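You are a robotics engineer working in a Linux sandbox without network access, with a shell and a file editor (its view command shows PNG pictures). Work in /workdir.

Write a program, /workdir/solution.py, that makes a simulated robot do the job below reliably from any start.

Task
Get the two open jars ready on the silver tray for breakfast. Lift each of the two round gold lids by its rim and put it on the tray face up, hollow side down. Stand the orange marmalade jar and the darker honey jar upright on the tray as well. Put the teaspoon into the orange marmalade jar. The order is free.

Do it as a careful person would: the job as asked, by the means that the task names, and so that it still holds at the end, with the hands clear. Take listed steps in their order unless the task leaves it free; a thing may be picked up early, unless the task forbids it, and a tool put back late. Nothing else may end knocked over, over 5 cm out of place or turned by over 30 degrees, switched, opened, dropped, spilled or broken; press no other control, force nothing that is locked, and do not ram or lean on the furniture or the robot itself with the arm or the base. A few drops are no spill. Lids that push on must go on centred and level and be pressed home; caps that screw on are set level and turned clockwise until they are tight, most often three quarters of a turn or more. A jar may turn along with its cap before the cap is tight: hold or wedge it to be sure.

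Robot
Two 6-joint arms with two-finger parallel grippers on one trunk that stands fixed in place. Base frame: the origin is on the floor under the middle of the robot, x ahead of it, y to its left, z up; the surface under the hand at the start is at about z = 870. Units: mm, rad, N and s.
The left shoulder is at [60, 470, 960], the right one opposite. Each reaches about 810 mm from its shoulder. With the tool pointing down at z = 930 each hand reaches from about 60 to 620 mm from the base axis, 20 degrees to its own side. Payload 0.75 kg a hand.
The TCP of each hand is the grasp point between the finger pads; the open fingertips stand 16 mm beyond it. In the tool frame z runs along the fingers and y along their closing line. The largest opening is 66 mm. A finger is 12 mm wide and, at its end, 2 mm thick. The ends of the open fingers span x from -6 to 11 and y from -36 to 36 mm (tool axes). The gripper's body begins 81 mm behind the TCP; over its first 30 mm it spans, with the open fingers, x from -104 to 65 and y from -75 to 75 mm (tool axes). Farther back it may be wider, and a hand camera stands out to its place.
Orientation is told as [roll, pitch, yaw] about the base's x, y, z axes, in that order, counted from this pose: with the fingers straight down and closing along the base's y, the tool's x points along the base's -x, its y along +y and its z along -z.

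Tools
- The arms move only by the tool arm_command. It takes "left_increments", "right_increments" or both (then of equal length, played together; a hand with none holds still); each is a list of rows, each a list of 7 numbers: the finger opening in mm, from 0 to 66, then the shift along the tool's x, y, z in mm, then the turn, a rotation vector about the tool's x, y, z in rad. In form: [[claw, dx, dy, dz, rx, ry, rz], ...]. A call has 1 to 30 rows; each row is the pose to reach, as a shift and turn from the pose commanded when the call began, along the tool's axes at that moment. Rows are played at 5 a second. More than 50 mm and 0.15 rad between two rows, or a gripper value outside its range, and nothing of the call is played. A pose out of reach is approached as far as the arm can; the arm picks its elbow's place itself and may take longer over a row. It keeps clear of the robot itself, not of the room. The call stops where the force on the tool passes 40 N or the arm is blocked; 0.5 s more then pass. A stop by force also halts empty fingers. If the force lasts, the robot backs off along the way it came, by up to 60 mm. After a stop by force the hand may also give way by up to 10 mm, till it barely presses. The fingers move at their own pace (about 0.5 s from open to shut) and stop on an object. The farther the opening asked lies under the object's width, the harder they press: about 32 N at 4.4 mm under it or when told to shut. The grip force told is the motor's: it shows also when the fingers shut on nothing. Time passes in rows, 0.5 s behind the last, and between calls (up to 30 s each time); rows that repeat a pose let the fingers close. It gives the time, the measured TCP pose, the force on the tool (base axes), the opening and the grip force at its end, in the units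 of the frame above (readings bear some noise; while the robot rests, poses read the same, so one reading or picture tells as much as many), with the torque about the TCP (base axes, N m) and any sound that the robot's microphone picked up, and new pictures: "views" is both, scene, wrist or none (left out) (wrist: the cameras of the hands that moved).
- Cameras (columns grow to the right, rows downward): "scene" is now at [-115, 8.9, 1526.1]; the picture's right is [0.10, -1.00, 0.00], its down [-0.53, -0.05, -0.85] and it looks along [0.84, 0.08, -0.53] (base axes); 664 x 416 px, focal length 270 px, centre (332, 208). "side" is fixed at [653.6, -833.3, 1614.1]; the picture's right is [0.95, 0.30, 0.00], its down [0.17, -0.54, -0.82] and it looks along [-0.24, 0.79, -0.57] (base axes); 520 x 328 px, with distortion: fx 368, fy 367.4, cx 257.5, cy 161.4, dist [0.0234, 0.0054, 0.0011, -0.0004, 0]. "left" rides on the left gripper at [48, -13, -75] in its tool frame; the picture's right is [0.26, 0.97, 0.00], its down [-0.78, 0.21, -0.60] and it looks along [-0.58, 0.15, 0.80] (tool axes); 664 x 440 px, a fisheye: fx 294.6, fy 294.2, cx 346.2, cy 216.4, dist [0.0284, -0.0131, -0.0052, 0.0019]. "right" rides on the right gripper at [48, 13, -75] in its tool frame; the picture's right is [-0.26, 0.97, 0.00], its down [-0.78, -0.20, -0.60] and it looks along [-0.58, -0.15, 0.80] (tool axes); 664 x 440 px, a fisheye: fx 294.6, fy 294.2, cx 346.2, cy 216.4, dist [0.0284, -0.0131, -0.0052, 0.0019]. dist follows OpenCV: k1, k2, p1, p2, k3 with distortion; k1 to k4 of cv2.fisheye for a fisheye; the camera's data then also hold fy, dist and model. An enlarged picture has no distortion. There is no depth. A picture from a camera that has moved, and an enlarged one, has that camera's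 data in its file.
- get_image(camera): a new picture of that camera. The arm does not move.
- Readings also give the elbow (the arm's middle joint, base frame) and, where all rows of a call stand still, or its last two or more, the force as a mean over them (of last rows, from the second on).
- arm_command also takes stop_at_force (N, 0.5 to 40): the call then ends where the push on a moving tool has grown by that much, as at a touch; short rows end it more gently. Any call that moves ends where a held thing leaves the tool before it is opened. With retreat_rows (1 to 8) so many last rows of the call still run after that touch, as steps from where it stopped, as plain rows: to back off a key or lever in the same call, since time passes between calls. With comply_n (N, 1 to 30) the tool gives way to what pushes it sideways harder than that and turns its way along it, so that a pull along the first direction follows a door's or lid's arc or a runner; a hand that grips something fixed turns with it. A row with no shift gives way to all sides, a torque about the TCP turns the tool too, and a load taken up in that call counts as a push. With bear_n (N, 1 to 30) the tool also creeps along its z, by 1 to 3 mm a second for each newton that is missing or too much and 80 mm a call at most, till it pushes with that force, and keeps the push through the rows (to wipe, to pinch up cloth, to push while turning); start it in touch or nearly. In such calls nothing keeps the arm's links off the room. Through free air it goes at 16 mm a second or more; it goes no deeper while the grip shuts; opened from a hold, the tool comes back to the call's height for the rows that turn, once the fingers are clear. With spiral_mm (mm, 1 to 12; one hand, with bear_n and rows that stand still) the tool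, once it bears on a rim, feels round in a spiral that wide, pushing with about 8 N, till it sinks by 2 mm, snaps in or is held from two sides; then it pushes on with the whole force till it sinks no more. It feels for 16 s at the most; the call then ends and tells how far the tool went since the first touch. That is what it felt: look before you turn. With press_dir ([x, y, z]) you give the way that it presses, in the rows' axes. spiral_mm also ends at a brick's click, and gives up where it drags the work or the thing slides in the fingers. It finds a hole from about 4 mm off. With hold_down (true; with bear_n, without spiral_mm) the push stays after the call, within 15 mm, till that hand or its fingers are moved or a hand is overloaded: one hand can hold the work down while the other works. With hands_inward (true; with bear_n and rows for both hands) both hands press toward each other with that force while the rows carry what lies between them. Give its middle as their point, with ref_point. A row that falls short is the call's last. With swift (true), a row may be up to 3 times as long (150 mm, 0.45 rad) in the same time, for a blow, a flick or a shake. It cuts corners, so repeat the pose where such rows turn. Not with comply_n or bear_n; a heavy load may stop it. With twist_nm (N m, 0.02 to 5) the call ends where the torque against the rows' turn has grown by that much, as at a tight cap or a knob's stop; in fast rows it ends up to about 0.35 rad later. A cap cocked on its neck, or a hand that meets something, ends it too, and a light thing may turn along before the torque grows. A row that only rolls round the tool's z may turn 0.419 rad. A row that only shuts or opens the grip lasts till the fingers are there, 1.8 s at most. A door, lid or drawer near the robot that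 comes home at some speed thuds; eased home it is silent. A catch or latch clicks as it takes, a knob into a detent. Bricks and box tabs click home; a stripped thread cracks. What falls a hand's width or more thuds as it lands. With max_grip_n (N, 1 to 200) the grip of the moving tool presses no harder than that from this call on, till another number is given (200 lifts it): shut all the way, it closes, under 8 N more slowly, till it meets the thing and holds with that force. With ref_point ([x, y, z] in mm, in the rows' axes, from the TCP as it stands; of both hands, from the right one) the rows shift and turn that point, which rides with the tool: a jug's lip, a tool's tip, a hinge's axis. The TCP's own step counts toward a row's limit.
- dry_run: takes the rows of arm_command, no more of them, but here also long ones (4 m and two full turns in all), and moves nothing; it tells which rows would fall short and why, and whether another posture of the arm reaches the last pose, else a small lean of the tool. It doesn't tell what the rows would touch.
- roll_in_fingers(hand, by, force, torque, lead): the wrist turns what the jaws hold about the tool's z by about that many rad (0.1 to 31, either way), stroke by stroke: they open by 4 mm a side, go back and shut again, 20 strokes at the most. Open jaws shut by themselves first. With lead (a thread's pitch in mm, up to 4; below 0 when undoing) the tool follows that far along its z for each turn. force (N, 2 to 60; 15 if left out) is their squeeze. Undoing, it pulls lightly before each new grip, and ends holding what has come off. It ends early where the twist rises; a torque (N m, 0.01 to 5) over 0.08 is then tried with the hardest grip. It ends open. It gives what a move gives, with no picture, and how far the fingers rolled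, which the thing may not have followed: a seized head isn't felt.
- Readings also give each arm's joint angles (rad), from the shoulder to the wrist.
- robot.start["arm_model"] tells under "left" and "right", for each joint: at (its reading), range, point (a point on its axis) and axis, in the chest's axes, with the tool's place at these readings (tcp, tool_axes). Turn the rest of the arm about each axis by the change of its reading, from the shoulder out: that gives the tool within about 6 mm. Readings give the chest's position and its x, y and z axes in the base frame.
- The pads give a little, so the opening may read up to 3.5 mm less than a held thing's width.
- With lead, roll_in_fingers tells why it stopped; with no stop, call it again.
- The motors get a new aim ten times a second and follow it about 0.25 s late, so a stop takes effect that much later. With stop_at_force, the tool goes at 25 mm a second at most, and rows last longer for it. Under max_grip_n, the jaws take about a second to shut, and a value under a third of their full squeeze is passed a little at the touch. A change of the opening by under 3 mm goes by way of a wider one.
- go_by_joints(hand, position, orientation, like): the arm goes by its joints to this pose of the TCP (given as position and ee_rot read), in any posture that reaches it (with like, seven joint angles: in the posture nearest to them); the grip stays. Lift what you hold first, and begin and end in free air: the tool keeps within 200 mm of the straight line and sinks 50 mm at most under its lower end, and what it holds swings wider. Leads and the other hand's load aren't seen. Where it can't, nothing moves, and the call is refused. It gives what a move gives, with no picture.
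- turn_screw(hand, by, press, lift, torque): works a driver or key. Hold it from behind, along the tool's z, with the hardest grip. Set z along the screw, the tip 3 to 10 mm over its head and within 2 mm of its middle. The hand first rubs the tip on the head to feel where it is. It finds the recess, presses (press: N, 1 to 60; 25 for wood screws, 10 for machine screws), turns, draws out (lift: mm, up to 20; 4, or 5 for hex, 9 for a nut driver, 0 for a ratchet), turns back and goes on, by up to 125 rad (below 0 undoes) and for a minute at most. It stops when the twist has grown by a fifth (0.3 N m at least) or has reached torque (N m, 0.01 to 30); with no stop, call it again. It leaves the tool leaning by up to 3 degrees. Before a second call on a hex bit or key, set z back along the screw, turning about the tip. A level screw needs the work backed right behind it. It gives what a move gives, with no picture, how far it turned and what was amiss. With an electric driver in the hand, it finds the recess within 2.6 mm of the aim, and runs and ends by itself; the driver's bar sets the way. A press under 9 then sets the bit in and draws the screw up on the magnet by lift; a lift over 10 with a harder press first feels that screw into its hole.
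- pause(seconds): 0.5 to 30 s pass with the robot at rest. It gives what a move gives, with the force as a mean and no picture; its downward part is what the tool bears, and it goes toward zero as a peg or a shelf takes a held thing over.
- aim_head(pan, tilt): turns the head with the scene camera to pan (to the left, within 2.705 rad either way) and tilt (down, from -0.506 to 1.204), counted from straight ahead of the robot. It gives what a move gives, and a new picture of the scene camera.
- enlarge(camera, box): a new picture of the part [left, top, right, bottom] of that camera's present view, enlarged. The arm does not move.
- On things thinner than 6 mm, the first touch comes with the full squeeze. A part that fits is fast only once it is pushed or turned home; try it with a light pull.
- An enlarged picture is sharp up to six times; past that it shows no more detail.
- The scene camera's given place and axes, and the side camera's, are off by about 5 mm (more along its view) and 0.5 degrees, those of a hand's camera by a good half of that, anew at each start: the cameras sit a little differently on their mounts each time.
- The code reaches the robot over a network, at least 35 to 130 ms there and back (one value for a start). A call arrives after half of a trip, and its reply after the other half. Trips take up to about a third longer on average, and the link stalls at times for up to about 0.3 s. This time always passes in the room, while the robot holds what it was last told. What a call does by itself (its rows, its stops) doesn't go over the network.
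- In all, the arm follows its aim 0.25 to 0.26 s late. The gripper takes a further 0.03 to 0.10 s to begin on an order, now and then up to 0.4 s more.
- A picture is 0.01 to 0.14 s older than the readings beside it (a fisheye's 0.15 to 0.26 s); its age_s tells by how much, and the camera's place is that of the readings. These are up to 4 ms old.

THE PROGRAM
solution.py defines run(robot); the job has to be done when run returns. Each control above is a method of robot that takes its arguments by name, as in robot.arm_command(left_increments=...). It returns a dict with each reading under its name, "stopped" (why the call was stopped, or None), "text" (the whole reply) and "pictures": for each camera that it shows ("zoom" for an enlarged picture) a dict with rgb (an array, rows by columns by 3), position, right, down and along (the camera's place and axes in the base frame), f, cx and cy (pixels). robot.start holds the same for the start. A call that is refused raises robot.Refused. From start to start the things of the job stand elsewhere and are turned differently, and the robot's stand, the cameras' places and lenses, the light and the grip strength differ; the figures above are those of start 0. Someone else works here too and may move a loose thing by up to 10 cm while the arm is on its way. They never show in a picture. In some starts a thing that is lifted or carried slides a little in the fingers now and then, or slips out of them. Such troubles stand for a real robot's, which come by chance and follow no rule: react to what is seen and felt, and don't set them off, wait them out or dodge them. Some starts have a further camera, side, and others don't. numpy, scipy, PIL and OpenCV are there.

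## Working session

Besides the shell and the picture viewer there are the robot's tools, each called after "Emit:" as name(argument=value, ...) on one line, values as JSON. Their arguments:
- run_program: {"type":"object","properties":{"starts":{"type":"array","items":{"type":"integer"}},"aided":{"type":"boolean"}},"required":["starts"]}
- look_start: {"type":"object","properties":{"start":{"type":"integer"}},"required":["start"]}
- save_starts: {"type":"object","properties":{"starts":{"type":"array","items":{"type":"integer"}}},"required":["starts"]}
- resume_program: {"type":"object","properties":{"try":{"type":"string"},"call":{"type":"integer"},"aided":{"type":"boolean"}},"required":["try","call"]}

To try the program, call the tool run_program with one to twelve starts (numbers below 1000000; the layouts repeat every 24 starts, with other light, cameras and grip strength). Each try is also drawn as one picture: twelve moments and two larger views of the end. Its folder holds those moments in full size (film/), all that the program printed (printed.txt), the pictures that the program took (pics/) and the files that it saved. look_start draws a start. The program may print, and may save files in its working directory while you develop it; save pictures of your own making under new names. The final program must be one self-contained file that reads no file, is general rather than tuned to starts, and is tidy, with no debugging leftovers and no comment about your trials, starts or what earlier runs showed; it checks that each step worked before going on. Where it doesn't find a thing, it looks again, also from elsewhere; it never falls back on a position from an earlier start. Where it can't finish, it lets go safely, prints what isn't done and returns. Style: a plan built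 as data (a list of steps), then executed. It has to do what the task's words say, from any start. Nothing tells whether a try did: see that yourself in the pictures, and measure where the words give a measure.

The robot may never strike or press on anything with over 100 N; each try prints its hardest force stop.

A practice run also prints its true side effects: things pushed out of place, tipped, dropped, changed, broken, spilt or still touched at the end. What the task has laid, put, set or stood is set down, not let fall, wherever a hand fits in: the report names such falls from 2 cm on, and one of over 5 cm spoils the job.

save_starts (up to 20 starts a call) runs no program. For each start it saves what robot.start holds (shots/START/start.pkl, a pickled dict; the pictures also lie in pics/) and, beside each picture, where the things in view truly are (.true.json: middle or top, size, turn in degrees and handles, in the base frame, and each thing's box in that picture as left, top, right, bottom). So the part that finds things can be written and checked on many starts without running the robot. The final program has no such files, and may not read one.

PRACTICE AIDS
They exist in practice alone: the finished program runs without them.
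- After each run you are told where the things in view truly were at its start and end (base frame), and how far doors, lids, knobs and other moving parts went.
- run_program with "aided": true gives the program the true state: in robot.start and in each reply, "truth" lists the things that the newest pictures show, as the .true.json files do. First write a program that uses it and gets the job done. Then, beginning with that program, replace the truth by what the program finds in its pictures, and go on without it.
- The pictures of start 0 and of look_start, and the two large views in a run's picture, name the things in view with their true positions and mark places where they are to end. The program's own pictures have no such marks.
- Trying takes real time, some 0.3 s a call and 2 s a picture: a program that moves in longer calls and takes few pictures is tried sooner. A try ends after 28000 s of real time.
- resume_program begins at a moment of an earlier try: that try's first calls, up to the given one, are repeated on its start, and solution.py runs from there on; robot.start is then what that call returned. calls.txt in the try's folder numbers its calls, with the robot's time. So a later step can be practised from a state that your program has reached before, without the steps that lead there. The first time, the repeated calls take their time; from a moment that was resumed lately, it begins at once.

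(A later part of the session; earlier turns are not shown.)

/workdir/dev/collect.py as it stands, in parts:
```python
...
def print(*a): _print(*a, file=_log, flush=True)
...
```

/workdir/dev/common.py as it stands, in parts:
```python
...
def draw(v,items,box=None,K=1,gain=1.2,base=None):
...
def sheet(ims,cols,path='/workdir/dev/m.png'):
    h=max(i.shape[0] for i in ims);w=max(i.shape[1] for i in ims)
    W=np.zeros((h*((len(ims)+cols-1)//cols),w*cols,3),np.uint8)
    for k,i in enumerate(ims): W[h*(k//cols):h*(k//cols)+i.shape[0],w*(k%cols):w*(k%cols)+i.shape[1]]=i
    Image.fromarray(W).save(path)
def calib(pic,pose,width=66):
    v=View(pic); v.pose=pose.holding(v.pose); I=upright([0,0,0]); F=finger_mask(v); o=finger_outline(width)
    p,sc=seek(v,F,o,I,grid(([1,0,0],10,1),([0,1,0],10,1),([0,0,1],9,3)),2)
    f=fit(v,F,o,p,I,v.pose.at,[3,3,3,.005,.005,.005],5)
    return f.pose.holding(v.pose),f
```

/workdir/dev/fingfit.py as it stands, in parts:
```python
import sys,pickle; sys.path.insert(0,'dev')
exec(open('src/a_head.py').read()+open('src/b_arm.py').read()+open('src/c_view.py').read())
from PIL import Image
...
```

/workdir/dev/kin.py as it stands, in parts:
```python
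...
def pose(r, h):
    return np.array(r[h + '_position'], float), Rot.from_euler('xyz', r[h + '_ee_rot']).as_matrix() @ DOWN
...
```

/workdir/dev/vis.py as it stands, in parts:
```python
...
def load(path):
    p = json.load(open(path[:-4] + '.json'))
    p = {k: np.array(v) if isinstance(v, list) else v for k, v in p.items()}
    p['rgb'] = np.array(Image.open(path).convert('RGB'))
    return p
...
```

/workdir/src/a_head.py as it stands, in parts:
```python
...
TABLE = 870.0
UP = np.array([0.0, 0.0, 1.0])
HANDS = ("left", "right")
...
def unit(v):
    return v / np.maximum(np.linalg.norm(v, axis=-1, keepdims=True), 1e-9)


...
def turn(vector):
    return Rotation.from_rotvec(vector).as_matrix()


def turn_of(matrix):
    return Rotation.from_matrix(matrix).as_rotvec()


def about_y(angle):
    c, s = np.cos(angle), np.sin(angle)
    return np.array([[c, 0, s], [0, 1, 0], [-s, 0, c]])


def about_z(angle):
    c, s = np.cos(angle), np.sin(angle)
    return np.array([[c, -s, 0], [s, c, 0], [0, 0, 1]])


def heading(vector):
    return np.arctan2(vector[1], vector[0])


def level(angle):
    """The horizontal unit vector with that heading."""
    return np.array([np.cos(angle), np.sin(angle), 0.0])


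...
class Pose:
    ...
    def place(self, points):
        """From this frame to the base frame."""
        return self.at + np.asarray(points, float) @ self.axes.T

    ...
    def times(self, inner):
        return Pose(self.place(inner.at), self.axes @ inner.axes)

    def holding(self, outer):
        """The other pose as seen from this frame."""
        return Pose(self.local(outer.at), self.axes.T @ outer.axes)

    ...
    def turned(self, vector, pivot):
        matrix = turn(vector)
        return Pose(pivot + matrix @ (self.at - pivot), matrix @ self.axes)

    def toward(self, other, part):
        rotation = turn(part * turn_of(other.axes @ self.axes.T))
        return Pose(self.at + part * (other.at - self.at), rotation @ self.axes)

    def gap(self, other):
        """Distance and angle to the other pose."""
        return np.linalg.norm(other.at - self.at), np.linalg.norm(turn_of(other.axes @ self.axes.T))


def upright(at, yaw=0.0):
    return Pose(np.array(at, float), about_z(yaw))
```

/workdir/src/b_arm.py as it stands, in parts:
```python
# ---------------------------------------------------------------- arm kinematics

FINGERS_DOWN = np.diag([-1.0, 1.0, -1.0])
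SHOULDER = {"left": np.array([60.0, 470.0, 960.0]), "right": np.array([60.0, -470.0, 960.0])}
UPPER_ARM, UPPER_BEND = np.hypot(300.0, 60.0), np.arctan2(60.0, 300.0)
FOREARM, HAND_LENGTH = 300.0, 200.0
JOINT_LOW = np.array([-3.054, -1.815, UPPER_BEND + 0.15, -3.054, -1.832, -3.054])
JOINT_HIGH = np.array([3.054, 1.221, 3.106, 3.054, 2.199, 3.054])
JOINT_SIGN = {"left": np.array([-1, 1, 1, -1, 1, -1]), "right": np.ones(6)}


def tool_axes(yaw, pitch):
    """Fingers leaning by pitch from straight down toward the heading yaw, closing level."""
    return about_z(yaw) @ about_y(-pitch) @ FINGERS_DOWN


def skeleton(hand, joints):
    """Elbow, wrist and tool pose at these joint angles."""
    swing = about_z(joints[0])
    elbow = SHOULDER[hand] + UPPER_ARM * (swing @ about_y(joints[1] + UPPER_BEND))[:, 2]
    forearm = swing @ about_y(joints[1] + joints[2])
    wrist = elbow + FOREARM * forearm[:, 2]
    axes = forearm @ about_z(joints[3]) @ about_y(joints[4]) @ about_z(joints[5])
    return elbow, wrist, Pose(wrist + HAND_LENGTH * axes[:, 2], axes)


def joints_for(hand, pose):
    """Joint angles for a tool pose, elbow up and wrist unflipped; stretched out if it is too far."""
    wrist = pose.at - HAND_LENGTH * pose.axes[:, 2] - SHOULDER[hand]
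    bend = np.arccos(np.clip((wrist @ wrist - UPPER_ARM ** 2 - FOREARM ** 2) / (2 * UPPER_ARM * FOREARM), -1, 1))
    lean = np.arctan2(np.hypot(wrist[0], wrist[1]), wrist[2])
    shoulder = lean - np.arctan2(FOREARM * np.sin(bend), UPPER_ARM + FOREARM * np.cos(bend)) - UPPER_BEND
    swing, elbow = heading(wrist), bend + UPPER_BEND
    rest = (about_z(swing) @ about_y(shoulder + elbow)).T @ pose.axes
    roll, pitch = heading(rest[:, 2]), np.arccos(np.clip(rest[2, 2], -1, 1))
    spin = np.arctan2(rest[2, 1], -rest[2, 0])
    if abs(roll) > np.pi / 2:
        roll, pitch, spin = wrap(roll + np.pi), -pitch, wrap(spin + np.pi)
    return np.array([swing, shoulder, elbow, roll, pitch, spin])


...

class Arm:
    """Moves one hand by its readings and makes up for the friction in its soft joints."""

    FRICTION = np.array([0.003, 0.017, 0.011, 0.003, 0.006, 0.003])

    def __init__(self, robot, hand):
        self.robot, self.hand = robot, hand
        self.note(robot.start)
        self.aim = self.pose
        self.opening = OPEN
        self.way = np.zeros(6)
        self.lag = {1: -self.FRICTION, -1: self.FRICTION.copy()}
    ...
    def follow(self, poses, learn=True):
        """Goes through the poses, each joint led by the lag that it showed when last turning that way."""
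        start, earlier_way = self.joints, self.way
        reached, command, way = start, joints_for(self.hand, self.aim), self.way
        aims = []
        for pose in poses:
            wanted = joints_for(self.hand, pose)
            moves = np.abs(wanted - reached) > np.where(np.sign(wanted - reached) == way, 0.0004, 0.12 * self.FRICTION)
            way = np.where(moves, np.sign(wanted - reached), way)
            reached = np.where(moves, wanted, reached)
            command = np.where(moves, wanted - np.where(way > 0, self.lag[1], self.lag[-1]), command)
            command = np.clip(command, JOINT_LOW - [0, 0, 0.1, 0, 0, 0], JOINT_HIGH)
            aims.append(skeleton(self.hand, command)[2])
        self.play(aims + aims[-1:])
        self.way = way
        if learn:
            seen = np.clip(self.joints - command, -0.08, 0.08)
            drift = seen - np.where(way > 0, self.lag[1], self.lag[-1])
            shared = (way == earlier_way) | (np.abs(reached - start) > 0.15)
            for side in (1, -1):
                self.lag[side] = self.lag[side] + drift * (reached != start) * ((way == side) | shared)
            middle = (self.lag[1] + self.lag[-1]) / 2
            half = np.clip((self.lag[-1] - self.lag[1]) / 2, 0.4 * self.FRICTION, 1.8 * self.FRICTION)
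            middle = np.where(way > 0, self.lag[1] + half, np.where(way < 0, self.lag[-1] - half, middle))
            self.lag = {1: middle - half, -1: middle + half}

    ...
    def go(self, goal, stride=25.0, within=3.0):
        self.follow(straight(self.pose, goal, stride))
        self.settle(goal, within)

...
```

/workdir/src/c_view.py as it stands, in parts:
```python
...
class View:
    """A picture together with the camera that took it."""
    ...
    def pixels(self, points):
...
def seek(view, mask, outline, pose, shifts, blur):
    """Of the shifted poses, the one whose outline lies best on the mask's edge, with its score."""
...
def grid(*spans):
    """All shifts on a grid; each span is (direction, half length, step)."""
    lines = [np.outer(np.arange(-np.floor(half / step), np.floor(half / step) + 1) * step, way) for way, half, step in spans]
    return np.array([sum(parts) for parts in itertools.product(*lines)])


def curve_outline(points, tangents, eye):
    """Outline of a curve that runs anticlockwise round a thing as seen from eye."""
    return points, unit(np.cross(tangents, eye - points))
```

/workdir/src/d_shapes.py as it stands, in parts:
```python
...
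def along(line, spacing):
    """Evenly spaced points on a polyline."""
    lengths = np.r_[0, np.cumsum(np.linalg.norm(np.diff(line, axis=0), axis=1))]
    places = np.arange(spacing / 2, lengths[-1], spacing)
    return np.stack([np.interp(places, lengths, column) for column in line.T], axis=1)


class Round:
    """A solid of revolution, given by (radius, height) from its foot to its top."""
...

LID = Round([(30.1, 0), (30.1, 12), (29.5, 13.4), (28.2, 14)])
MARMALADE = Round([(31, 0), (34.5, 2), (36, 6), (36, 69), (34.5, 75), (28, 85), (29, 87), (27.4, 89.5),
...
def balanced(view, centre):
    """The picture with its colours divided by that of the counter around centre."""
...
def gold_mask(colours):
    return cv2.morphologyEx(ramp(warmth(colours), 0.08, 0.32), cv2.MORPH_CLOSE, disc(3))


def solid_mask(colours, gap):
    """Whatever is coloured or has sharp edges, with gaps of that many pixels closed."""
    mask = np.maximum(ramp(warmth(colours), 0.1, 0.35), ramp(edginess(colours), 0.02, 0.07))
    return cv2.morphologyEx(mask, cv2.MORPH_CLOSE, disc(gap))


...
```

View /workdir/dev/scenes0.png

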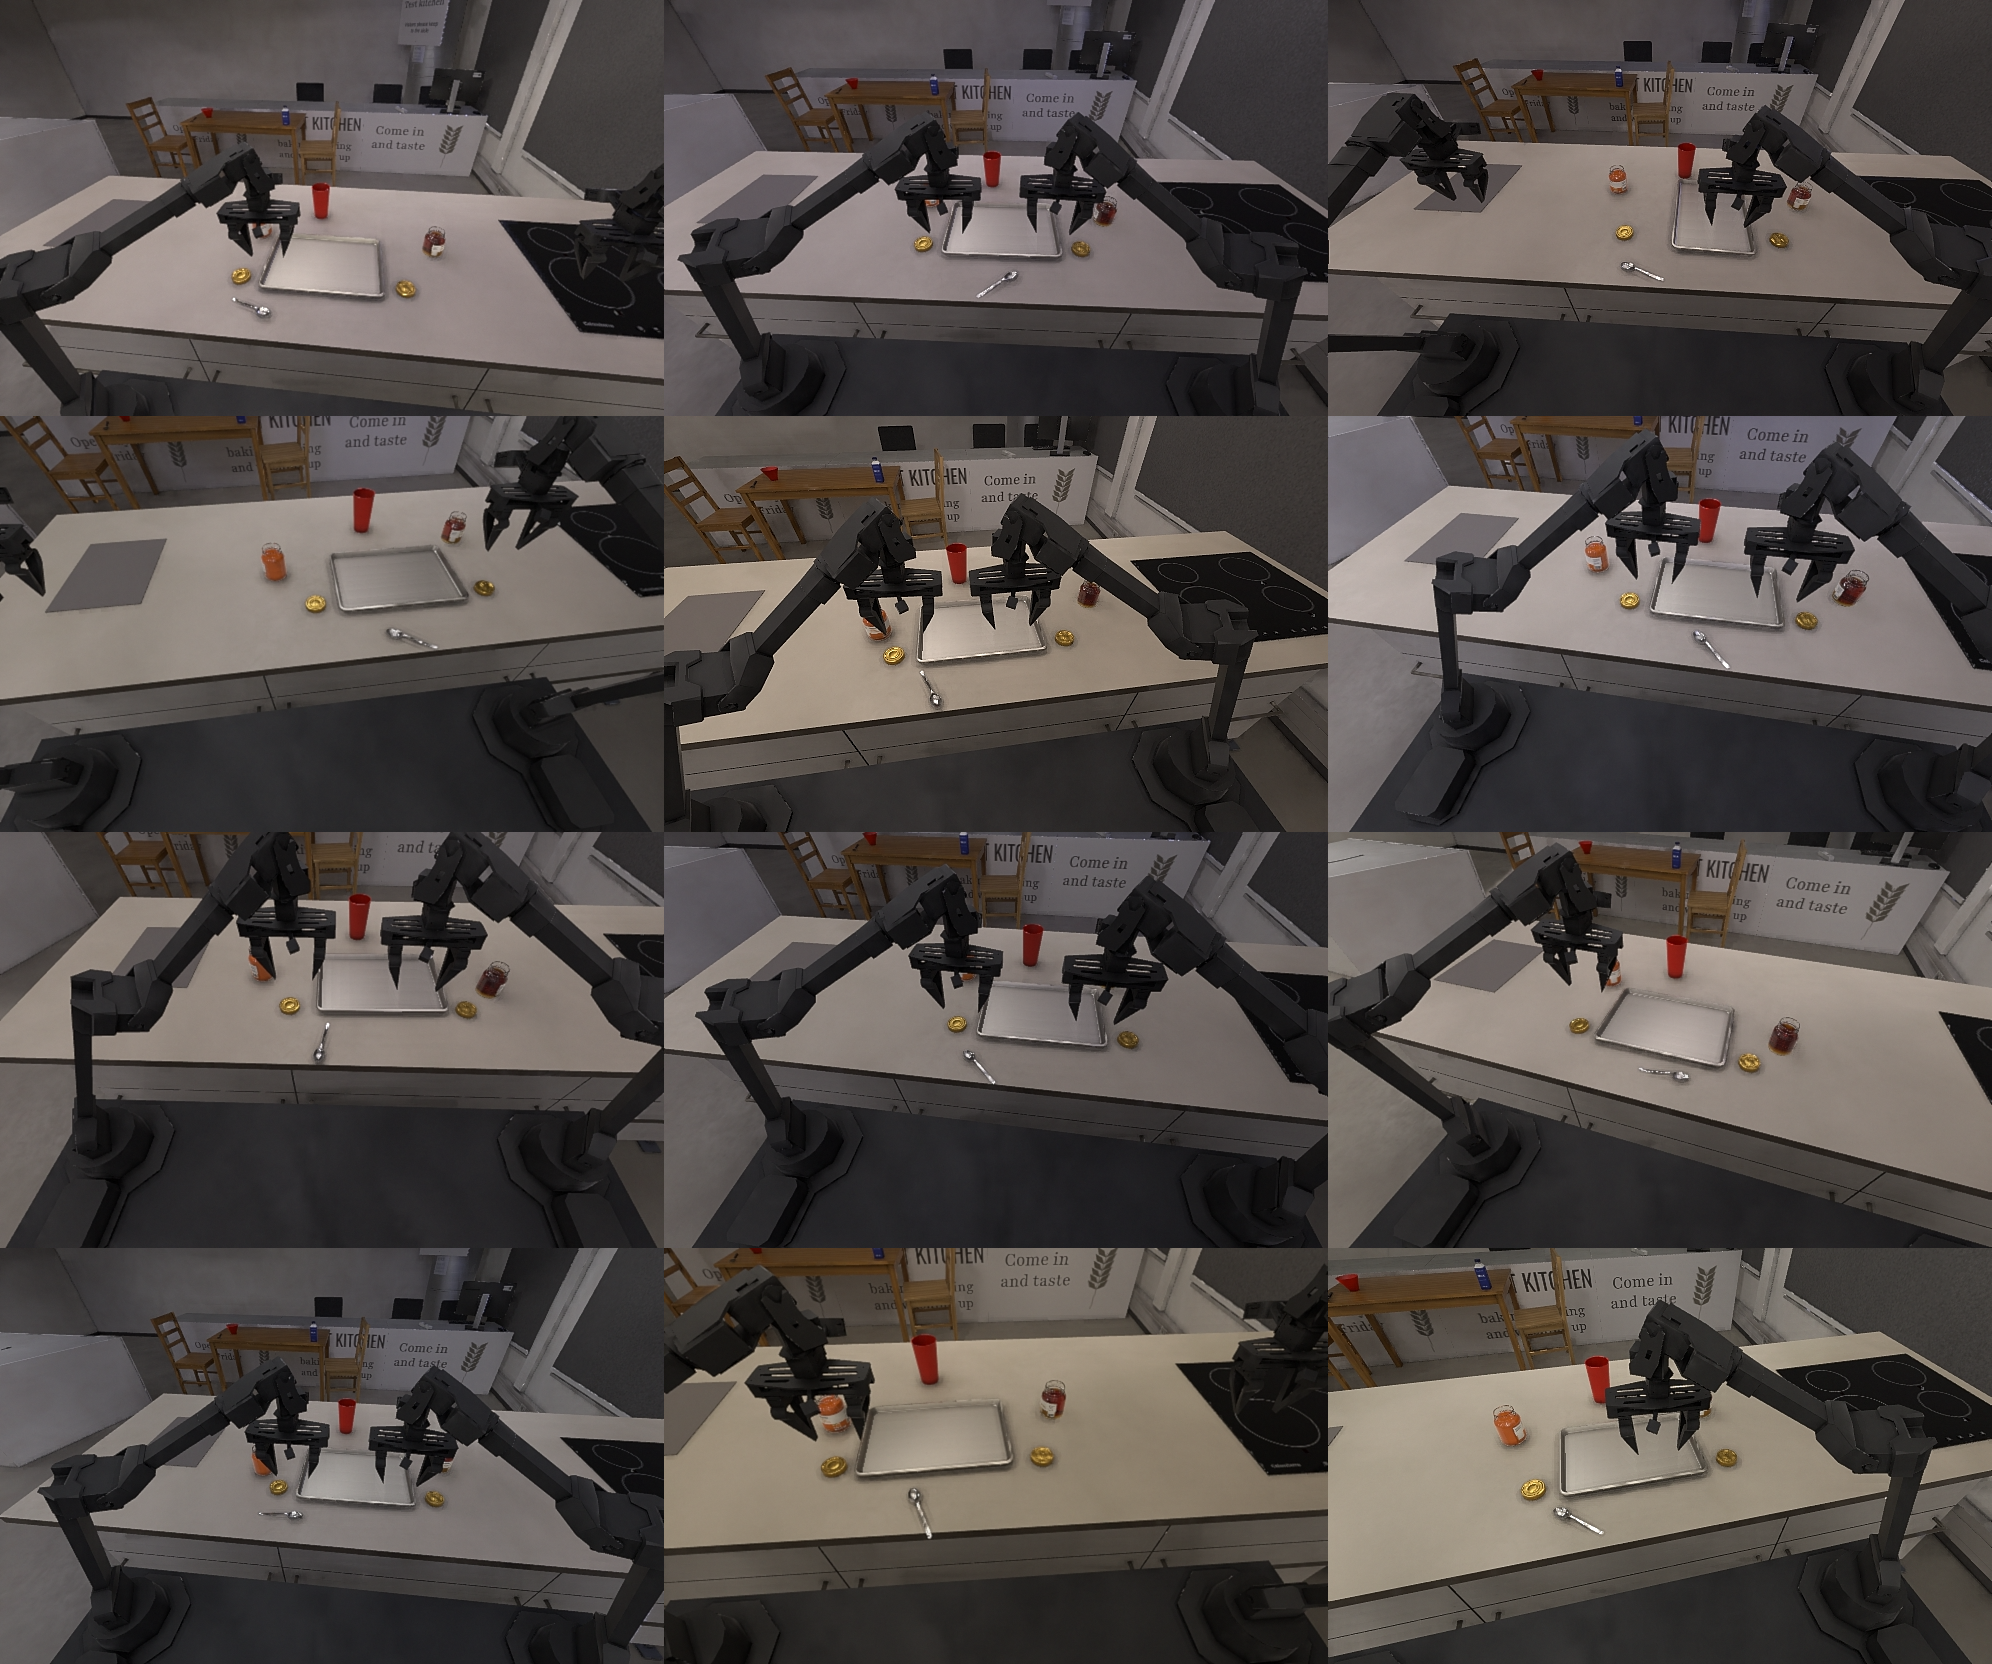

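```bash
cd /workdir && cat > dev/t2.py <<'E'
exec(open('dev/common.py').read())
ims=[]
for run in sorted(glob.glob('runs/00[67]_*')):
    D=pickle.load(open(run+'/data.pkl','rb'))
    for d in D:
        if d['tag']=='survey': ims.append(d['pics']['scene']['rgb']); print(run,{k:v for k,v in d['pics']['scene'].items() if k!='rgb'})
sheet(ims,3)
E
python dev/t2.py
```

```text
runs/006_start1 {'position': array([-123.9,    1.7, 1505.3]), 'right': array([ 0., -1.,  0.]), 'down': array([-0.7, -0. , -0.7]), 'along': array([ 0.7,  0. , -0.7]), 'f': 261.9, 'cx': 332.0, 'cy': 208.0, 'age_s': 0.042}
runs/006_start2 {'position': array([-125.5,  -16.6, 1505.4]), 'right': array([-0.2, -1. ,  0. ]), 'down': array([-0.7,  0.1, -0.7]), 'along': array([ 0.7, -0.1, -0.7]), 'f': 253.9, 'cx': 332.0, 'cy': 208.0, 'age_s': 0.132}
runs/007_start12 {'position': array([-133.7,  -39.3, 1505.3]), 'right': array([-0.5, -0.9,  0. ]), 'down': array([-0.6,  0.3, -0.7]), 'along': array([ 0.6, -0.3, -0.7]), 'f': 265.8, 'cx': 332.0, 'cy': 208.0, 'age_s': 0.045}
runs/007_start20 {'position': array([-125.6,   16.5, 1505.3]), 'right': array([ 0.2, -1. ,  0. ]), 'down': array([-0.7, -0.1, -0.7]), 'along': array([ 0.7,  0.1, -0.7]), 'f': 339.6, 'cx': 332.0, 'cy': 208.0, 'age_s': 0.02}
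runs/007_start39 {'position': array([-128. ,   25.8, 1505.3]), 'right': array([ 0.3, -1. ,  0. ]), 'down': array([-0.7, -0.2, -0.7]), 'along': array([ 0.7,  0.2, -0.7]), 'f': 344.5, 'cx': 332.0, 'cy': 208.0, 'age_s': 0.027}
runs/007_start4 {'position': array([-124.2,   -7.6, 1505.3]), 'right': array([-0.1, -1. ,  0. ]), 'down': array([-0.7,  0.1, -0.7]), 'along': array([ 0.7, -0.1, -0.7]), 'f': 286.5, 'cx': 332.0, 'cy': 208.0, 'age_s': 0.115}
runs/007_start47 {'position': array([-125.3,  -15. , 1505.3]), 'right': array([-0.2, -1. ,  0. ]), 'down': array([-0.7,  0.1, -0.7]), 'along': array([ 0.7, -0.1, -0.7]), 'f': 284.3, 'cx': 332.0, 'cy': 208.0, 'age_s': 0.042}
runs/007_start6 {'position': array([-125.5,  -15.4, 1505.2]), 'right': array([-0.2, -1. ,  0. ]), 'down': array([-0.7,  0.1, -0.7]), 'along': array([ 0.7, -0.1, -0.7]), 'f': 290.5, 'cx': 332.0, 'cy': 208.0, 'age_s': 0.032}
```

View /workdir/dev/m.png

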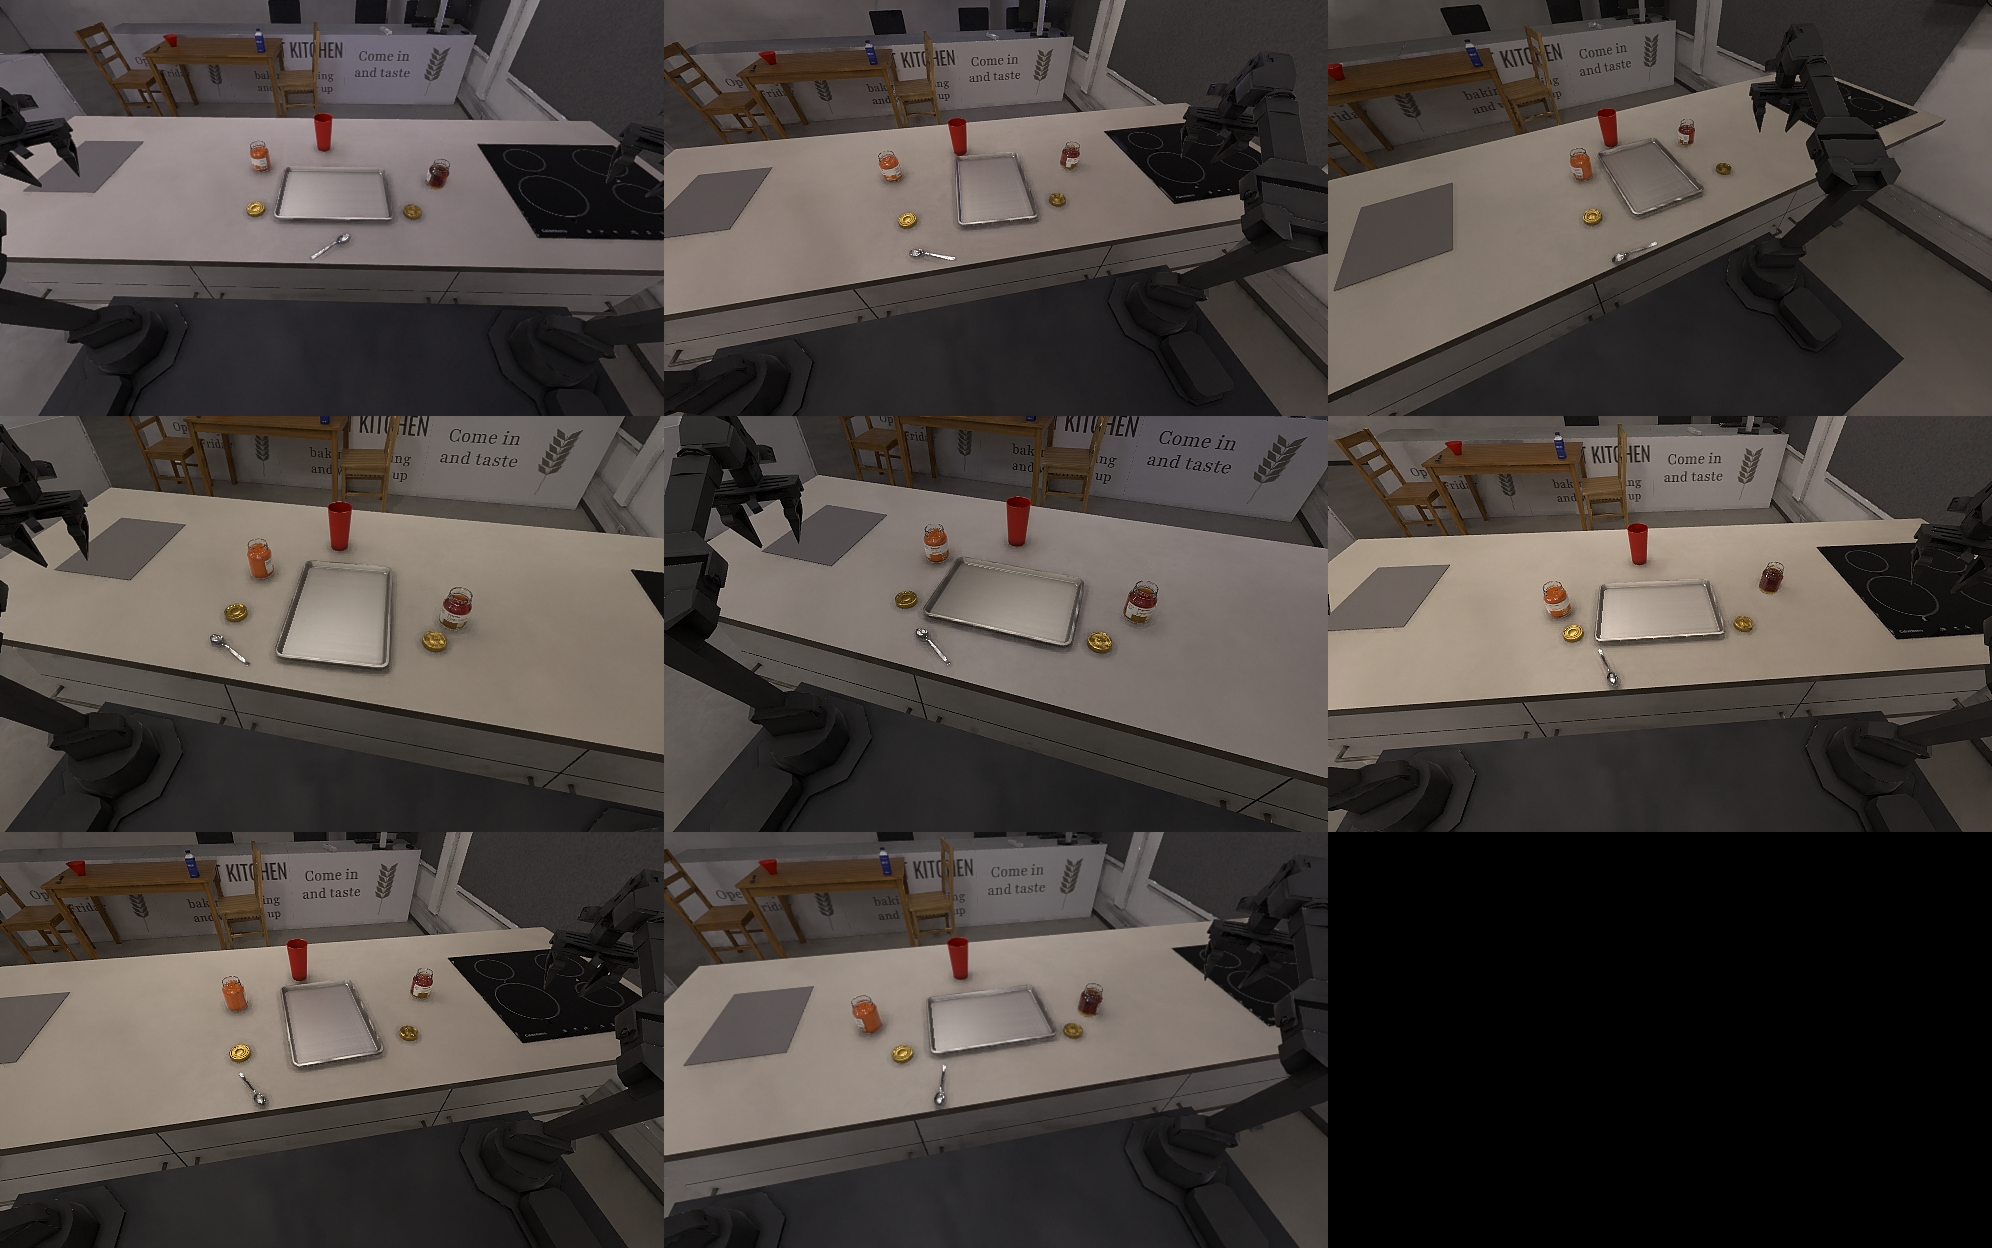

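```bash
cd /workdir && python - <<'E'
import re
s=open('src/b_arm.py').read()
head=s[:s.index('class Arm:')]
new='''# ---------------------------------------------------------------- arm kinematics

FINGERS_DOWN = np.diag([-1.0, 1.0, -1.0])
SHOULDER = {"left": np.array([60.0, 470.0, 960.0]), "right": np.array([60.0, -470.0, 960.0])}
UPPER_ARM, UPPER_BEND = np.hypot(300.0, 60.0), np.arctan2(60.0, 300.0)
FOREARM, HAND_LENGTH = 300.0, 200.0
# The wrist is told by its sideways bend, its bend in the arm's plane and its twist.
JOINT_LOW = np.array([-3.054, -1.815, UPPER_BEND + 0.05, -1.5, -1.832, -3.054])
JOINT_HIGH = np.array([3.054, 1.221, 3.106, 1.5, 2.199, 3.054])


def tool_axes(yaw, pitch, twist=0.0):
    """Fingers leaning by pitch from straight down toward the heading yaw; untwisted, they close level."""
    return about_z(yaw) @ about_y(-pitch) @ FINGERS_DOWN @ about_z(twist)


def bearing(hand, point):
    return heading(point - SHOULDER[hand])


def skeleton(hand, joints):
    """Elbow, wrist and tool pose at these joint angles."""
    swing = about_z(joints[0])
    elbow = SHOULDER[hand] + UPPER_ARM * (swing @ about_y(joints[1] + UPPER_BEND))[:, 2]
    forearm = swing @ about_y(joints[1] + joints[2])
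    wrist = elbow + FOREARM * forearm[:, 2]
    axes = forearm @ turn([joints[3], joints[4], 0]) @ about_z(joints[5])
    return elbow, wrist, Pose(wrist + HAND_LENGTH * axes[:, 2], axes)


def joints_for(hand, pose):
    """Joint angles for a tool pose, elbow up; stretched out if it is too far."""
    wrist = pose.at - HAND_LENGTH * pose.axes[:, 2] - SHOULDER[hand]
    bend = np.arccos(np.clip((wrist @ wrist - UPPER_ARM ** 2 - FOREARM ** 2) / (2 * UPPER_ARM * FOREARM), -1, 1))
    lean = np.arctan2(np.hypot(wrist[0], wrist[1]), wrist[2])
    shoulder = lean - np.arctan2(FOREARM * np.sin(bend), UPPER_ARM + FOREARM * np.cos(bend)) - UPPER_BEND
    swing, elbow = heading(wrist), bend + UPPER_BEND
    rest = (about_z(swing) @ about_y(shoulder + elbow)).T @ pose.axes
    wrist_bend = unit(np.cross(UP, rest[:, 2])) * np.arctan2(np.hypot(*rest[:2, 2]), rest[2, 2])
    return np.array([swing, shoulder, elbow, *wrist_bend[:2], heading((turn(-wrist_bend) @ rest)[:, 0])])


def slack(joints):
    """How far the nearest joint is from the end of its range."""
    return min((joints - JOINT_LOW).min(), (JOINT_HIGH - joints).min())


def eased(length):
    """Parts of a way of that many strides, starting and ending gently."""
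    count = int(np.ceil(1.5 * max(length, 0.1)))
    parts = np.arange(1, count + 1) / count
    return parts * parts * (3 - 2 * parts)


def straight(hand, start, goal, stride):
    """Poses along the straight way; the tool turns along with the arm's plane."""
    distance, angle = start.gap(goal)
    first, last = (Pose(pose.at, about_z(-bearing(hand, pose.at)) @ pose.axes) for pose in (start, goal))
    poses = [first.toward(last, part) for part in eased(max(distance / stride, angle / 0.1))]
    return [Pose(pose.at, about_z(bearing(hand, pose.at)) @ pose.axes) for pose in poses]


def swung(hand, start, goal, stride):
    """Poses along the way on which every joint turns evenly."""
    first, last = joints_for(hand, start), joints_for(hand, goal)
    distance, angle = start.gap(goal)
    length = max(distance / stride, max(np.abs(last - first).max(), angle) / 0.12)
    return [skeleton(hand, first + part * (last - first))[2] for part in eased(length)]


'''
s=new+s[s.index('class Arm:'):]
s=s.replace("FRICTION = np.array([0.003, 0.017, 0.011, 0.003, 0.006, 0.003])","FRICTION = np.array([0.003, 0.017, 0.011, 0.001, 0.006, 0.003])")
s=s.replace("command = np.clip(command, JOINT_LOW - [0, 0, 0.1, 0, 0, 0], JOINT_HIGH)","command = np.clip(command, JOINT_LOW, JOINT_HIGH)")
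s=s.replace("drift = seen - np.where(way > 0, self.lag[1], self.lag[-1])","drift = (seen - np.where(way > 0, self.lag[1], self.lag[-1])) * [1, 1, 1, 0, 1, 0]")
s=s.replace("self.follow(straight(self.pose, goal, stride))","self.follow(straight(self.hand, self.pose, goal, stride))")
open('src/b_arm.py','w').write(s)
E
cat > dev/t1.py <<'E'
exec(open('dev/common.py').read())
np.set_printoptions(precision=3)
rng=np.random.default_rng(0)
for k in range(5):
    q=rng.uniform([-1,-.5,.6,-.3,-1,-3],[1,1,2,.3,1,3]); print(q, np.abs(joints_for('left',skeleton('left',q)[2])-q).max())
for tw in (0,1,-1):
    at=np.array([400,300,1000.]); print(joints_for('left',Pose(at,tool_axes(bearing('left',at),.3,tw))))
E
python dev/t1.py; python dev/ev1.py 2>&1 | head -60
```

```text
[ 0.274 -0.095  0.657 -0.29   0.627  2.477] 1.6653345369377348e-16
[ 0.213  0.594  1.361  0.261  0.632 -2.984] 6.661338147750939e-16
[ 0.715 -0.45   1.622 -0.195  0.726  0.249] 2.220446049250313e-16
[-0.401  0.134  0.64  -0.225  0.341  0.883] 4.440892098500626e-16
[0.231 0.076 1.996 0.289 0.371 0.903] 4.440892098500626e-16
[-0.464 -0.099  1.917 -0.     1.024 -0.   ]
[-0.464 -0.099  1.917 -0.     1.024  1.   ]
[-0.464 -0.099  1.917 -0.     1.024 -1.   ]
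runs/006_start1 left 5 9 [ 48.  -12.1 -75.7] [0.06, 0.03, 0.04]
runs/006_start1 right 4 6 [ 45.9  13.7 -75.1] [0.07, 0.01, 0.07]
   l lid 1 seek 0.87 sup 0.98 vis 1.00 off [ 2.5  2.1 -5.5] tilt [-1.4 -0.3] tcp err [-2.9  0.1  5.3]
   l lid 2 seek 0.79 sup 0.94 vis 1.00 off [ 1.9  1.2 -3.9] tilt [-1.7 -0.4] tcp err [-2.3  0.2  3.7]
   l lid 3 seek 0.83 sup 0.93 vis 1.00 off [ 1.9  1.3 -3. ] tilt [-1.6 -0.6] tcp err [-2.2 -0.4  2.9]
   r lid 1 seek 0.88 sup 1.00 vis 1.00 off [ 6.1 -3.1 -9.4] tilt [2.5 0.2] tcp err [-5.8 -1.1  9.7]
   r lid 2 seek 0.80 sup 0.96 vis 1.00 off [ 5.3 -0.4 -6.9] tilt [ 3. -0.] tcp err [-5.3 -2.3  6.9]
   r lid 3 seek 0.74 sup 0.93 vis 1.00 off [ 5.1  0.4 -5.9] tilt [3.2 0.1] tcp err [-5.1 -2.3  5.8]
   r hon 1 seek 0.73 sup 0.97 vis 1.00 off [-1.8  4.  -1.7] tilt [3.3 0.1] tcp err [ 1.9 -7.8  1.6]
   r hon 2 seek 0.66 sup 0.85 vis 1.00 off [-1.4  3.  -1.5] tilt [3.8 0.5] tcp err [ 1.7 -5.3  1.7]
   r hon 3 seek 0.60 sup 0.84 vis 1.00 off [-1.2  3.6 -1.5] tilt [3.7 0.5] tcp err [ 1.4 -5.   1.6]
   l ora 1 seek 0.70 sup 0.75 vis 1.00 off [-1.  -1.1 -1.3] tilt [-1.3  0.2] tcp err [1.2 2.6 1.6]
   l ora 2 seek 0.68 sup 0.79 vis 1.00 off [-1.1 -0.9 -0.5] tilt [-1.4  0.2] tcp err [1.2 1.8 0.8]
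   l ora 3 seek 0.64 sup 0.82 vis 1.00 off [-0.4 -0.4 -0.2] tilt [-1.5  0.1] tcp err [0.5 1.  0.2]
runs/006_start2 left 5 9 [ 47.1 -10.5 -73.8] [0.06, 0.1, 0.03]
runs/006_start2 right 5 6 [ 48.9  14.8 -74. ] [0.08, 0.08, 0.02]
   l lid 1 seek 0.87 sup 0.97 vis 1.00 off [ -3.3   6.8 -11.1] tilt [ 1.2 -2.7] tcp err [-1.1 -8.8  9.2]
   l lid 2 seek 0.82 sup 0.94 vis 1.00 off [-1.3  7.5 -8.4] tilt [ 1.5 -3.1] tcp err [-1.5 -8.9  7.2]
   l lid 3 seek 0.84 sup 0.91 vis 1.00 off [-0.4  7.9 -7. ] tilt [ 1.6 -3.1] tcp err [-1.4 -8.8  6.1]
   r lid 1 seek 0.86 sup 1.00 vis 1.00 off [  2.2  -4.9 -14.9] tilt [ 0.4 -1.8] tcp err [-5.3  4.3 13.5]
   r lid 2 seek 0.81 sup 0.94 vis 1.00 off [  3.2  -3.7 -11.1] tilt [ 0.2 -2.3] tcp err [-5.4  3.5 10.2]
   r lid 3 seek 0.77 sup 0.94 vis 1.00 off [ 4.3 -3.5 -9.9] tilt [ 0.2 -2.2] tcp err [-5.8  3.4  9.2]
   r hon 1 seek 0.84 sup 0.93 vis 1.00 off [ -6.2  -0.4 -10.1] tilt [ 0.7 -0.7] tcp err [ 5.2 -0.5  8.8]
   r hon 2 seek 0.82 sup 0.89 vis 1.00 off [-3.4  0.5 -7.6] tilt [ 1.2 -0.2] tcp err [ 3.3 -1.4  7.5]
   r hon 3 seek 0.74 sup 0.89 vis 1.00 off [-2.1  0.8 -7.5] tilt [ 1.2 -0.9] tcp err [ 1.6 -1.4  6.9]
   l ora 1 seek 0.71 sup 0.86 vis 1.00 off [ -5.1   4.3 -12.7] tilt [ 2.1 -1.8] tcp err [ 2.7 -7.   9. ]
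   l ora 2 seek 0.55 sup 0.76 vis 0.86 off [ -2.6   5.4 -10. ] tilt [ 2.1 -2.3] tcp err [ 0.9 -6.9  7.5]
   l ora 3 seek 0.49 sup 0.78 vis 0.82 off [-1.1  5.4 -9. ] tilt [ 2.  -2.7] tcp err [-0.3 -6.4  7. ]
runs/007_start12 right 11 15 [ 47.   12.2 -74.7] [0.05, 0.08, 0.08]
   r lid 1 seek 0.89 sup 1.00 vis 1.00 off [ 3.1  1.9 -2.1] tilt [-1.4  0.5] tcp err [-2.4  0.2  2.5]
   r lid 2 seek 0.79 sup 0.95 vis 1.00 off [ 2.  0. -1.] tilt [-1.6  0.5] tcp err [-1.6  1.1  1.2]
   r lid 3 seek 0.71 sup 0.91 vis 1.00 off [ 1.6 -1.  -0.4] tilt [-1.6  0.5] tcp err [-1.4  1.8  0.5]
   r lid 1 seek 0.88 sup 1.00 vis 1.00 off [ 8.3 -0.6 -7.2] tilt [-1.4  1.1] tcp err [-6.5  3.   8. ]
   r lid 2 seek 0.85 sup 0.94 vis 1.00 off [ 6.5 -3.1 -4.8] tilt [-1.7  1. ] tcp err [-5.7  4.5  5.1]
   r lid 3 seek 0.79 sup 0.91 vis 1.00 off [ 6.2 -3.9 -3.8] tilt [-1.7  0.9] tcp err [-5.7  4.9  3.9]
   r hon 1 seek 0.76 sup 0.95 vis 1.00 off [-1.8 -0.4  3. ] tilt [-2.1  1.7] tcp err [3.6 2.7 0.2]
   r hon 2 seek 0.71 sup 0.92 vis 1.00 off [-1.6 -2.   1.9] tilt [-2.  2.] tcp err [2.8 3.2 0. ]
   r hon 3 seek 0.66 sup 0.84 vis 1.00 off [-1.5 -2.2  1.7] tilt [-1.9  2.7] tcp err [ 2.5  3.  -0.1]
   r ora 1 seek 0.70 sup 0.75 vis 1.00 off [-3.3 -2.3  3.8] tilt [-1.7  0.8] tcp err [ 4.2  4.2 -2.4]
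   r ora 2 seek 0.51 sup 0.68 vis 0.86 off [-2.9 -3.   3.2] tilt [-1.8  1.2] tcp err [ 3.5  4.  -2.3]
   r ora 3 seek 0.47 sup 0.74 vis 0.83 off [-2.9 -3.9  3.2] tilt [-1.9  1. ] tcp err [ 3.2  4.4 -2.7]
runs/007_start20 left 6 9 [ 47.8 -11.2 -74.6] [0.1, 0.04, 0.08]
runs/007_start20 right 3 6 [ 46.8  13.7 -71.8] [0.05, 0.12, 0.04]
   l lid 1 seek 0.89 sup 1.00 vis 1.00 off [ 3.6  0.2 -3.1] tilt [-0.5  1.1] tcp err [-2.   0.6  3.8]
   l lid 2 seek 0.88 sup 0.94 vis 1.00 off [ 2.6  0.4 -2.4] tilt [-0.5  0.7] tcp err [-2.   0.   2.6]
   l lid 3 seek 0.83 sup 0.93 vis 1.00 off [ 2.4  0.1 -2.1] tilt [-0.6  0.6] tcp err [-2.1  0.2  2.2]
   r lid 1 seek 0.86 sup 1.00 vis 1.00 off [ 4.3 -2.9 -9.6] tilt [ 2.1 -0.4] tcp err [-4.9 -0.7  9.4]
   r lid 2 seek 0.80 sup 0.94 vis 1.00 off [ 3.8 -1.  -7. ] tilt [ 2.3 -0.5] tcp err [-4.3 -0.9  6.8]
   r lid 3 seek 0.73 sup 0.90 vis 1.00 off [ 3.9 -0.7 -6.1] tilt [ 2.1 -0.7] tcp err [-4.3 -0.6  6. ]
   r hon 1 seek 0.77 sup 0.90 vis 0.99 off [-2.7  1.5 -2.9] tilt [2.5 0.4] tcp err [ 3.2 -4.4  3.4]
   r hon 2 seek 0.67 sup 0.88 vis 1.00 off [-2.2  1.9 -2.3] tilt [2.5 0.4] tcp err [ 2.4 -3.5  2.6]
   r hon 3 seek 0.60 sup 0.82 vis 0.98 off [-1.3  1.4 -2.3] tilt [2.6 0.2] tcp err [ 1.4 -2.5  2.3]
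   l ora 1 seek 0.74 sup 0.80 vis 1.00 off [-1.8 -1.2  1. ] tilt [-0.4  0.7] tcp err [2.6 1.7 0.4]
   l ora 2 seek 0.76 sup 0.85 vis 1.00 off [-1.4 -0.7  1.2] tilt [-0.5  0.4] tcp err [ 1.7  1.  -0.7]
   l ora 3 seek 0.74 sup 0.82 vis 1.00 off [-1.1 -0.5  1.1] tilt [-0.5  0.5] tcp err [ 1.3  0.7 -0.8]
runs/007_start39 left 5 9 [ 47.5 -13.5 -69.8] [0.05, 0.06, 0.03]
runs/007_start39 right 3 6 [ 49.8  10.9 -79.4] [0.01, 0.08, 0.01]
   l lid 1 seek 0.87 sup 1.00 vis 1.00 off [ 3.7  0.8 -3.6] tilt [-0.7  0.9] tcp err [-2.3  0.2  4.3]
   l lid 2 seek 0.82 sup 0.94 vis 1.00 off [ 2.6  0.2 -1.9] tilt [-0.9  0.5] tcp err [-2.2  0.5  2. ]
   l lid 3 seek 0.84 sup 0.92 vis 1.00 off [ 2.1 -0.1 -2.4] tilt [-1.1  0.3] tcp err [-1.9  0.6  2.5]
```

```bash
cd /workdir && cat > dev/ev2.py <<'E'
exec(open('dev/common.py').read())
data=[]
for run in sorted(glob.glob('runs/00[67]_*')):
    D=pickle.load(open(run+'/data.pkl','rb'))
    mount={}
    for h in HANDS:
        c=[calib(d['pics'][h],Pose(*d['pose'])) for d in D if d['hand']==h]
        good=[m for m,f in c if f.support>.95]
        if good: mount[h]=Pose(np.median([m.at for m in good],0),good[0].axes)
    for d in D:
        if not d['hand'] or not d['tag'].startswith('lid'): continue
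        h=d['hand']; P=Pose(*d['pose']); v=View(d['pics'][h],P.times(mount[h]))
        t=min((t for t in d['truth'] if t['name']=='lid'),key=lambda t:np.linalg.norm(t['centre']-P.at))
        E=upright([*t['centre'][:2],TABLE]); data.append((v,gold_mask(balanced(v,E.at)),E,P,t['size'][0]))
for r,sw,H in ((30.1,.3,14),(29.3,.3,14),(29.3,0,14),(29.6,-.3,14),(30,-.7,14),(30,-1,14),(29.3,0,13),(29.3,0,12)):
    S=Round([(r,0),(r,H-2),(r-.6,H-.6),(r-1.9,H)]); out=[]
    for v,F,E,P,size in data:
        p,sc=seek(v,F,S.outline,E,grid(([1,0,0],27,3),([0,1,0],27,3),([0,0,1],21,3)),3)
        f=fit(v,F,S.outline,p,E,P.at,[10,10,10,.06,.06,.06],8,sw)
        top=f.pose.place([0,0,8]); Q=Rotation.align_vectors([UP],[f.pose.axes[:,2]])[0]
        A=about_z(heading(P.axes[:,1])-np.pi/2)
        out.append([*((E.place([0,0,8])-Q.apply(top-P.at)-P.at)@A),np.degrees(Q.as_rotvec()@A)[1],size,f.support])
    o=np.array(out).reshape(-1,3,6); big=o[:,0,4]>60.5
    print(r,sw,H,'z1-z3 big %.2f small %.2f'%((o[big,0,2]-o[big,2,2]).mean(),(o[~big,0,2]-o[~big,2,2]).mean()),'mean z3 big %.1f small %.1f'%(o[big,2,2].mean(),o[~big,2,2].mean()),'x3',o[:,2,0].mean().round(1),'pitch',o[:,:,3].mean(0),'sup',o[:,:,5].mean().round(3))
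E
python dev/ev2.py
```

```text
30.1 0.3 14 z1-z3 big 1.99 small 3.71 mean z3 big 1.6 small 5.6 x3 -3.5 pitch [0.4 0.2 0.2] sup 0.951
29.3 0.3 14 z1-z3 big 0.39 small 2.14 mean z3 big -0.4 small 3.5 x3 -1.4 pitch [ 0.1 -0.1 -0.1] sup 0.953
29.3 0 14 z1-z3 big -0.04 small 1.67 mean z3 big -0.7 small 3.2 x3 -1.0 pitch [0.2 0.  0. ] sup 0.953
29.6 -0.3 14 z1-z3 big 0.11 small 1.76 mean z3 big -0.2 small 3.7 x3 -1.4 pitch [0.4 0.2 0.2] sup 0.954
30 -0.7 14 z1-z3 big 0.33 small 1.94 mean z3 big 0.4 small 4.3 x3 -1.9 pitch [0.6 0.5 0.5] sup 0.952
30 -1 14 z1-z3 big -0.10 small 1.49 mean z3 big 0.1 small 4.0 x3 -1.6 pitch [0.7 0.6 0.6] sup 0.952
29.3 0 13 z1-z3 big 0.18 small 1.85 mean z3 big -1.5 small 2.4 x3 -0.1 pitch [1.  0.8 0.8] sup 0.945
29.3 0 12 z1-z3 big 0.51 small 2.10 mean z3 big -2.4 small 1.5 x3 0.7 pitch [1.8 1.6 1.5] sup 0.928
```

```bash
cd /workdir && python - <<'E'
s=open('src/d_shapes.py').read()
s=s.replace("LID = Round([(30.1, 0), (30.1, 12), (29.5, 13.4), (28.2, 14)])",'''class Spoon:
    """The teaspoon's edge as (way from its middle toward the bowl, half width, height over the counter)."""

    EDGE = np.array([(70, 0, 11), (68.5, 4.5, 11), (65, 8.3, 10.5), (58, 12.3, 10), (50, 14.2, 9.5), (43, 14.5, 9.5),
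                     (35, 13, 9.5), (28, 9.5, 10), (23, 5, 10.5), (18, 2.6, 11), (5, 2.7, 9), (-15, 3.3, 5),
                     (-35, 4, 2), (-55, 4.7, 1.5), (-66, 4.7, 2), (-69, 3, 2.3), (-70, 0, 2.3)])
    radius, height = 70.0, 14.0

    def __init__(self):
        self.points = along(np.vstack([self.EDGE, self.EDGE[::-1] * [1, -1, 1]]), 2.0)
        self.tangents = np.roll(self.points, -1, axis=0) - np.roll(self.points, 1, axis=0)

    def outline(self, pose, eye):
        return curve_outline(pose.place(self.points), self.tangents @ pose.axes.T, eye)


SPOON = Spoon()
LID = Round([(28.9, 0), (28.9, 12), (28.3, 13.4), (27, 14)])''')
open('src/d_shapes.py','w').write(s)
E
cat > dev/ev3.py <<'E'
exec(open('dev/common.py').read())
ims=[]
for run in sorted(glob.glob('runs/00[67]_*')):
    D=pickle.load(open(run+'/data.pkl','rb'))
    mount={}
    for h in HANDS:
        c=[calib(d['pics'][h],Pose(*d['pose'])) for d in D if d['hand']==h]
        good=[m for m,f in c if f.support>.95]
        if good: mount[h]=Pose(np.median([m.at for m in good],0),good[0].axes)
    for d in D:
        if d['tag']!='teaspoon1': continue
        h=d['hand']; P=Pose(*d['pose']); v=View(d['pics'][h],P.times(mount[h]))
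        t=[t for t in d['truth'] if t['name']=='teaspoon'][0]
        E=upright([*t['centre'][:2],TABLE],np.radians(t['yaw'])); col=balanced(v,E.at)
        F=solid_mask(col,3)
        p,sc=max((seek(v,F,SPOON.outline,E.turned(UP*a,E.at),grid(([1,0,0],27,3),([0,1,0],27,3),([0,0,1],18,6)),3) for a in (-.1,0,.1)),key=lambda x:x[1])
        f=fit(v,F,SPOON.outline,p,E,P.at,[10,10,10,.03,.03,.2],8,1.0)
        print(run,sc.round(2),round(f.support,2),E.holding(f.pose).at,np.degrees(turn_of(E.holding(f.pose).axes)))
        c=v.pixels(E.at)
        ims.append(draw(v,[(SPOON.outline(f.pose,v.pose.at)[0],(0,255,0))],(c[0]-90,c[1]-120,180,240),2))
        ims.append(draw(v,[(SPOON.outline(f.pose,v.pose.at)[0],(0,255,0))],(c[0]-90,c[1]-120,180,240),2,base=F))
sheet(ims[:10],5)
E
python dev/ev3.py
```

```text
runs/006_start1 0.41 0.42 [-1.   6.9 -1.5] [ 0.2 -0.1  0.8]
runs/006_start2 0.43 0.46 [13.1  6.4 -3. ] [ 0.1 -0.2  5.2]
runs/007_start12 0.35 0.42 [ 2.5  7.1 -9.2] [ 0.4 -0.2  0.5]
runs/007_start20 0.45 0.39 [-0.3  3.6  1.5] [-0.1 -0.2  0.9]
runs/007_start39 0.45 0.41 [ 0.6  3.9 -1.6] [-0.1 -0.1  0.3]
runs/007_start4 0.42 0.44 [ 8.4 10.8  1.4] [ 0.3 -0.4  3.8]
runs/007_start47 0.42 0.46 [ 7.6 15.9  2.1] [ 0.6 -0.3 -1.6]
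runs/007_start6 0.38 0.53 [-2.1 -3.   1.4] [-0.1 -0.2 -1.7]
```

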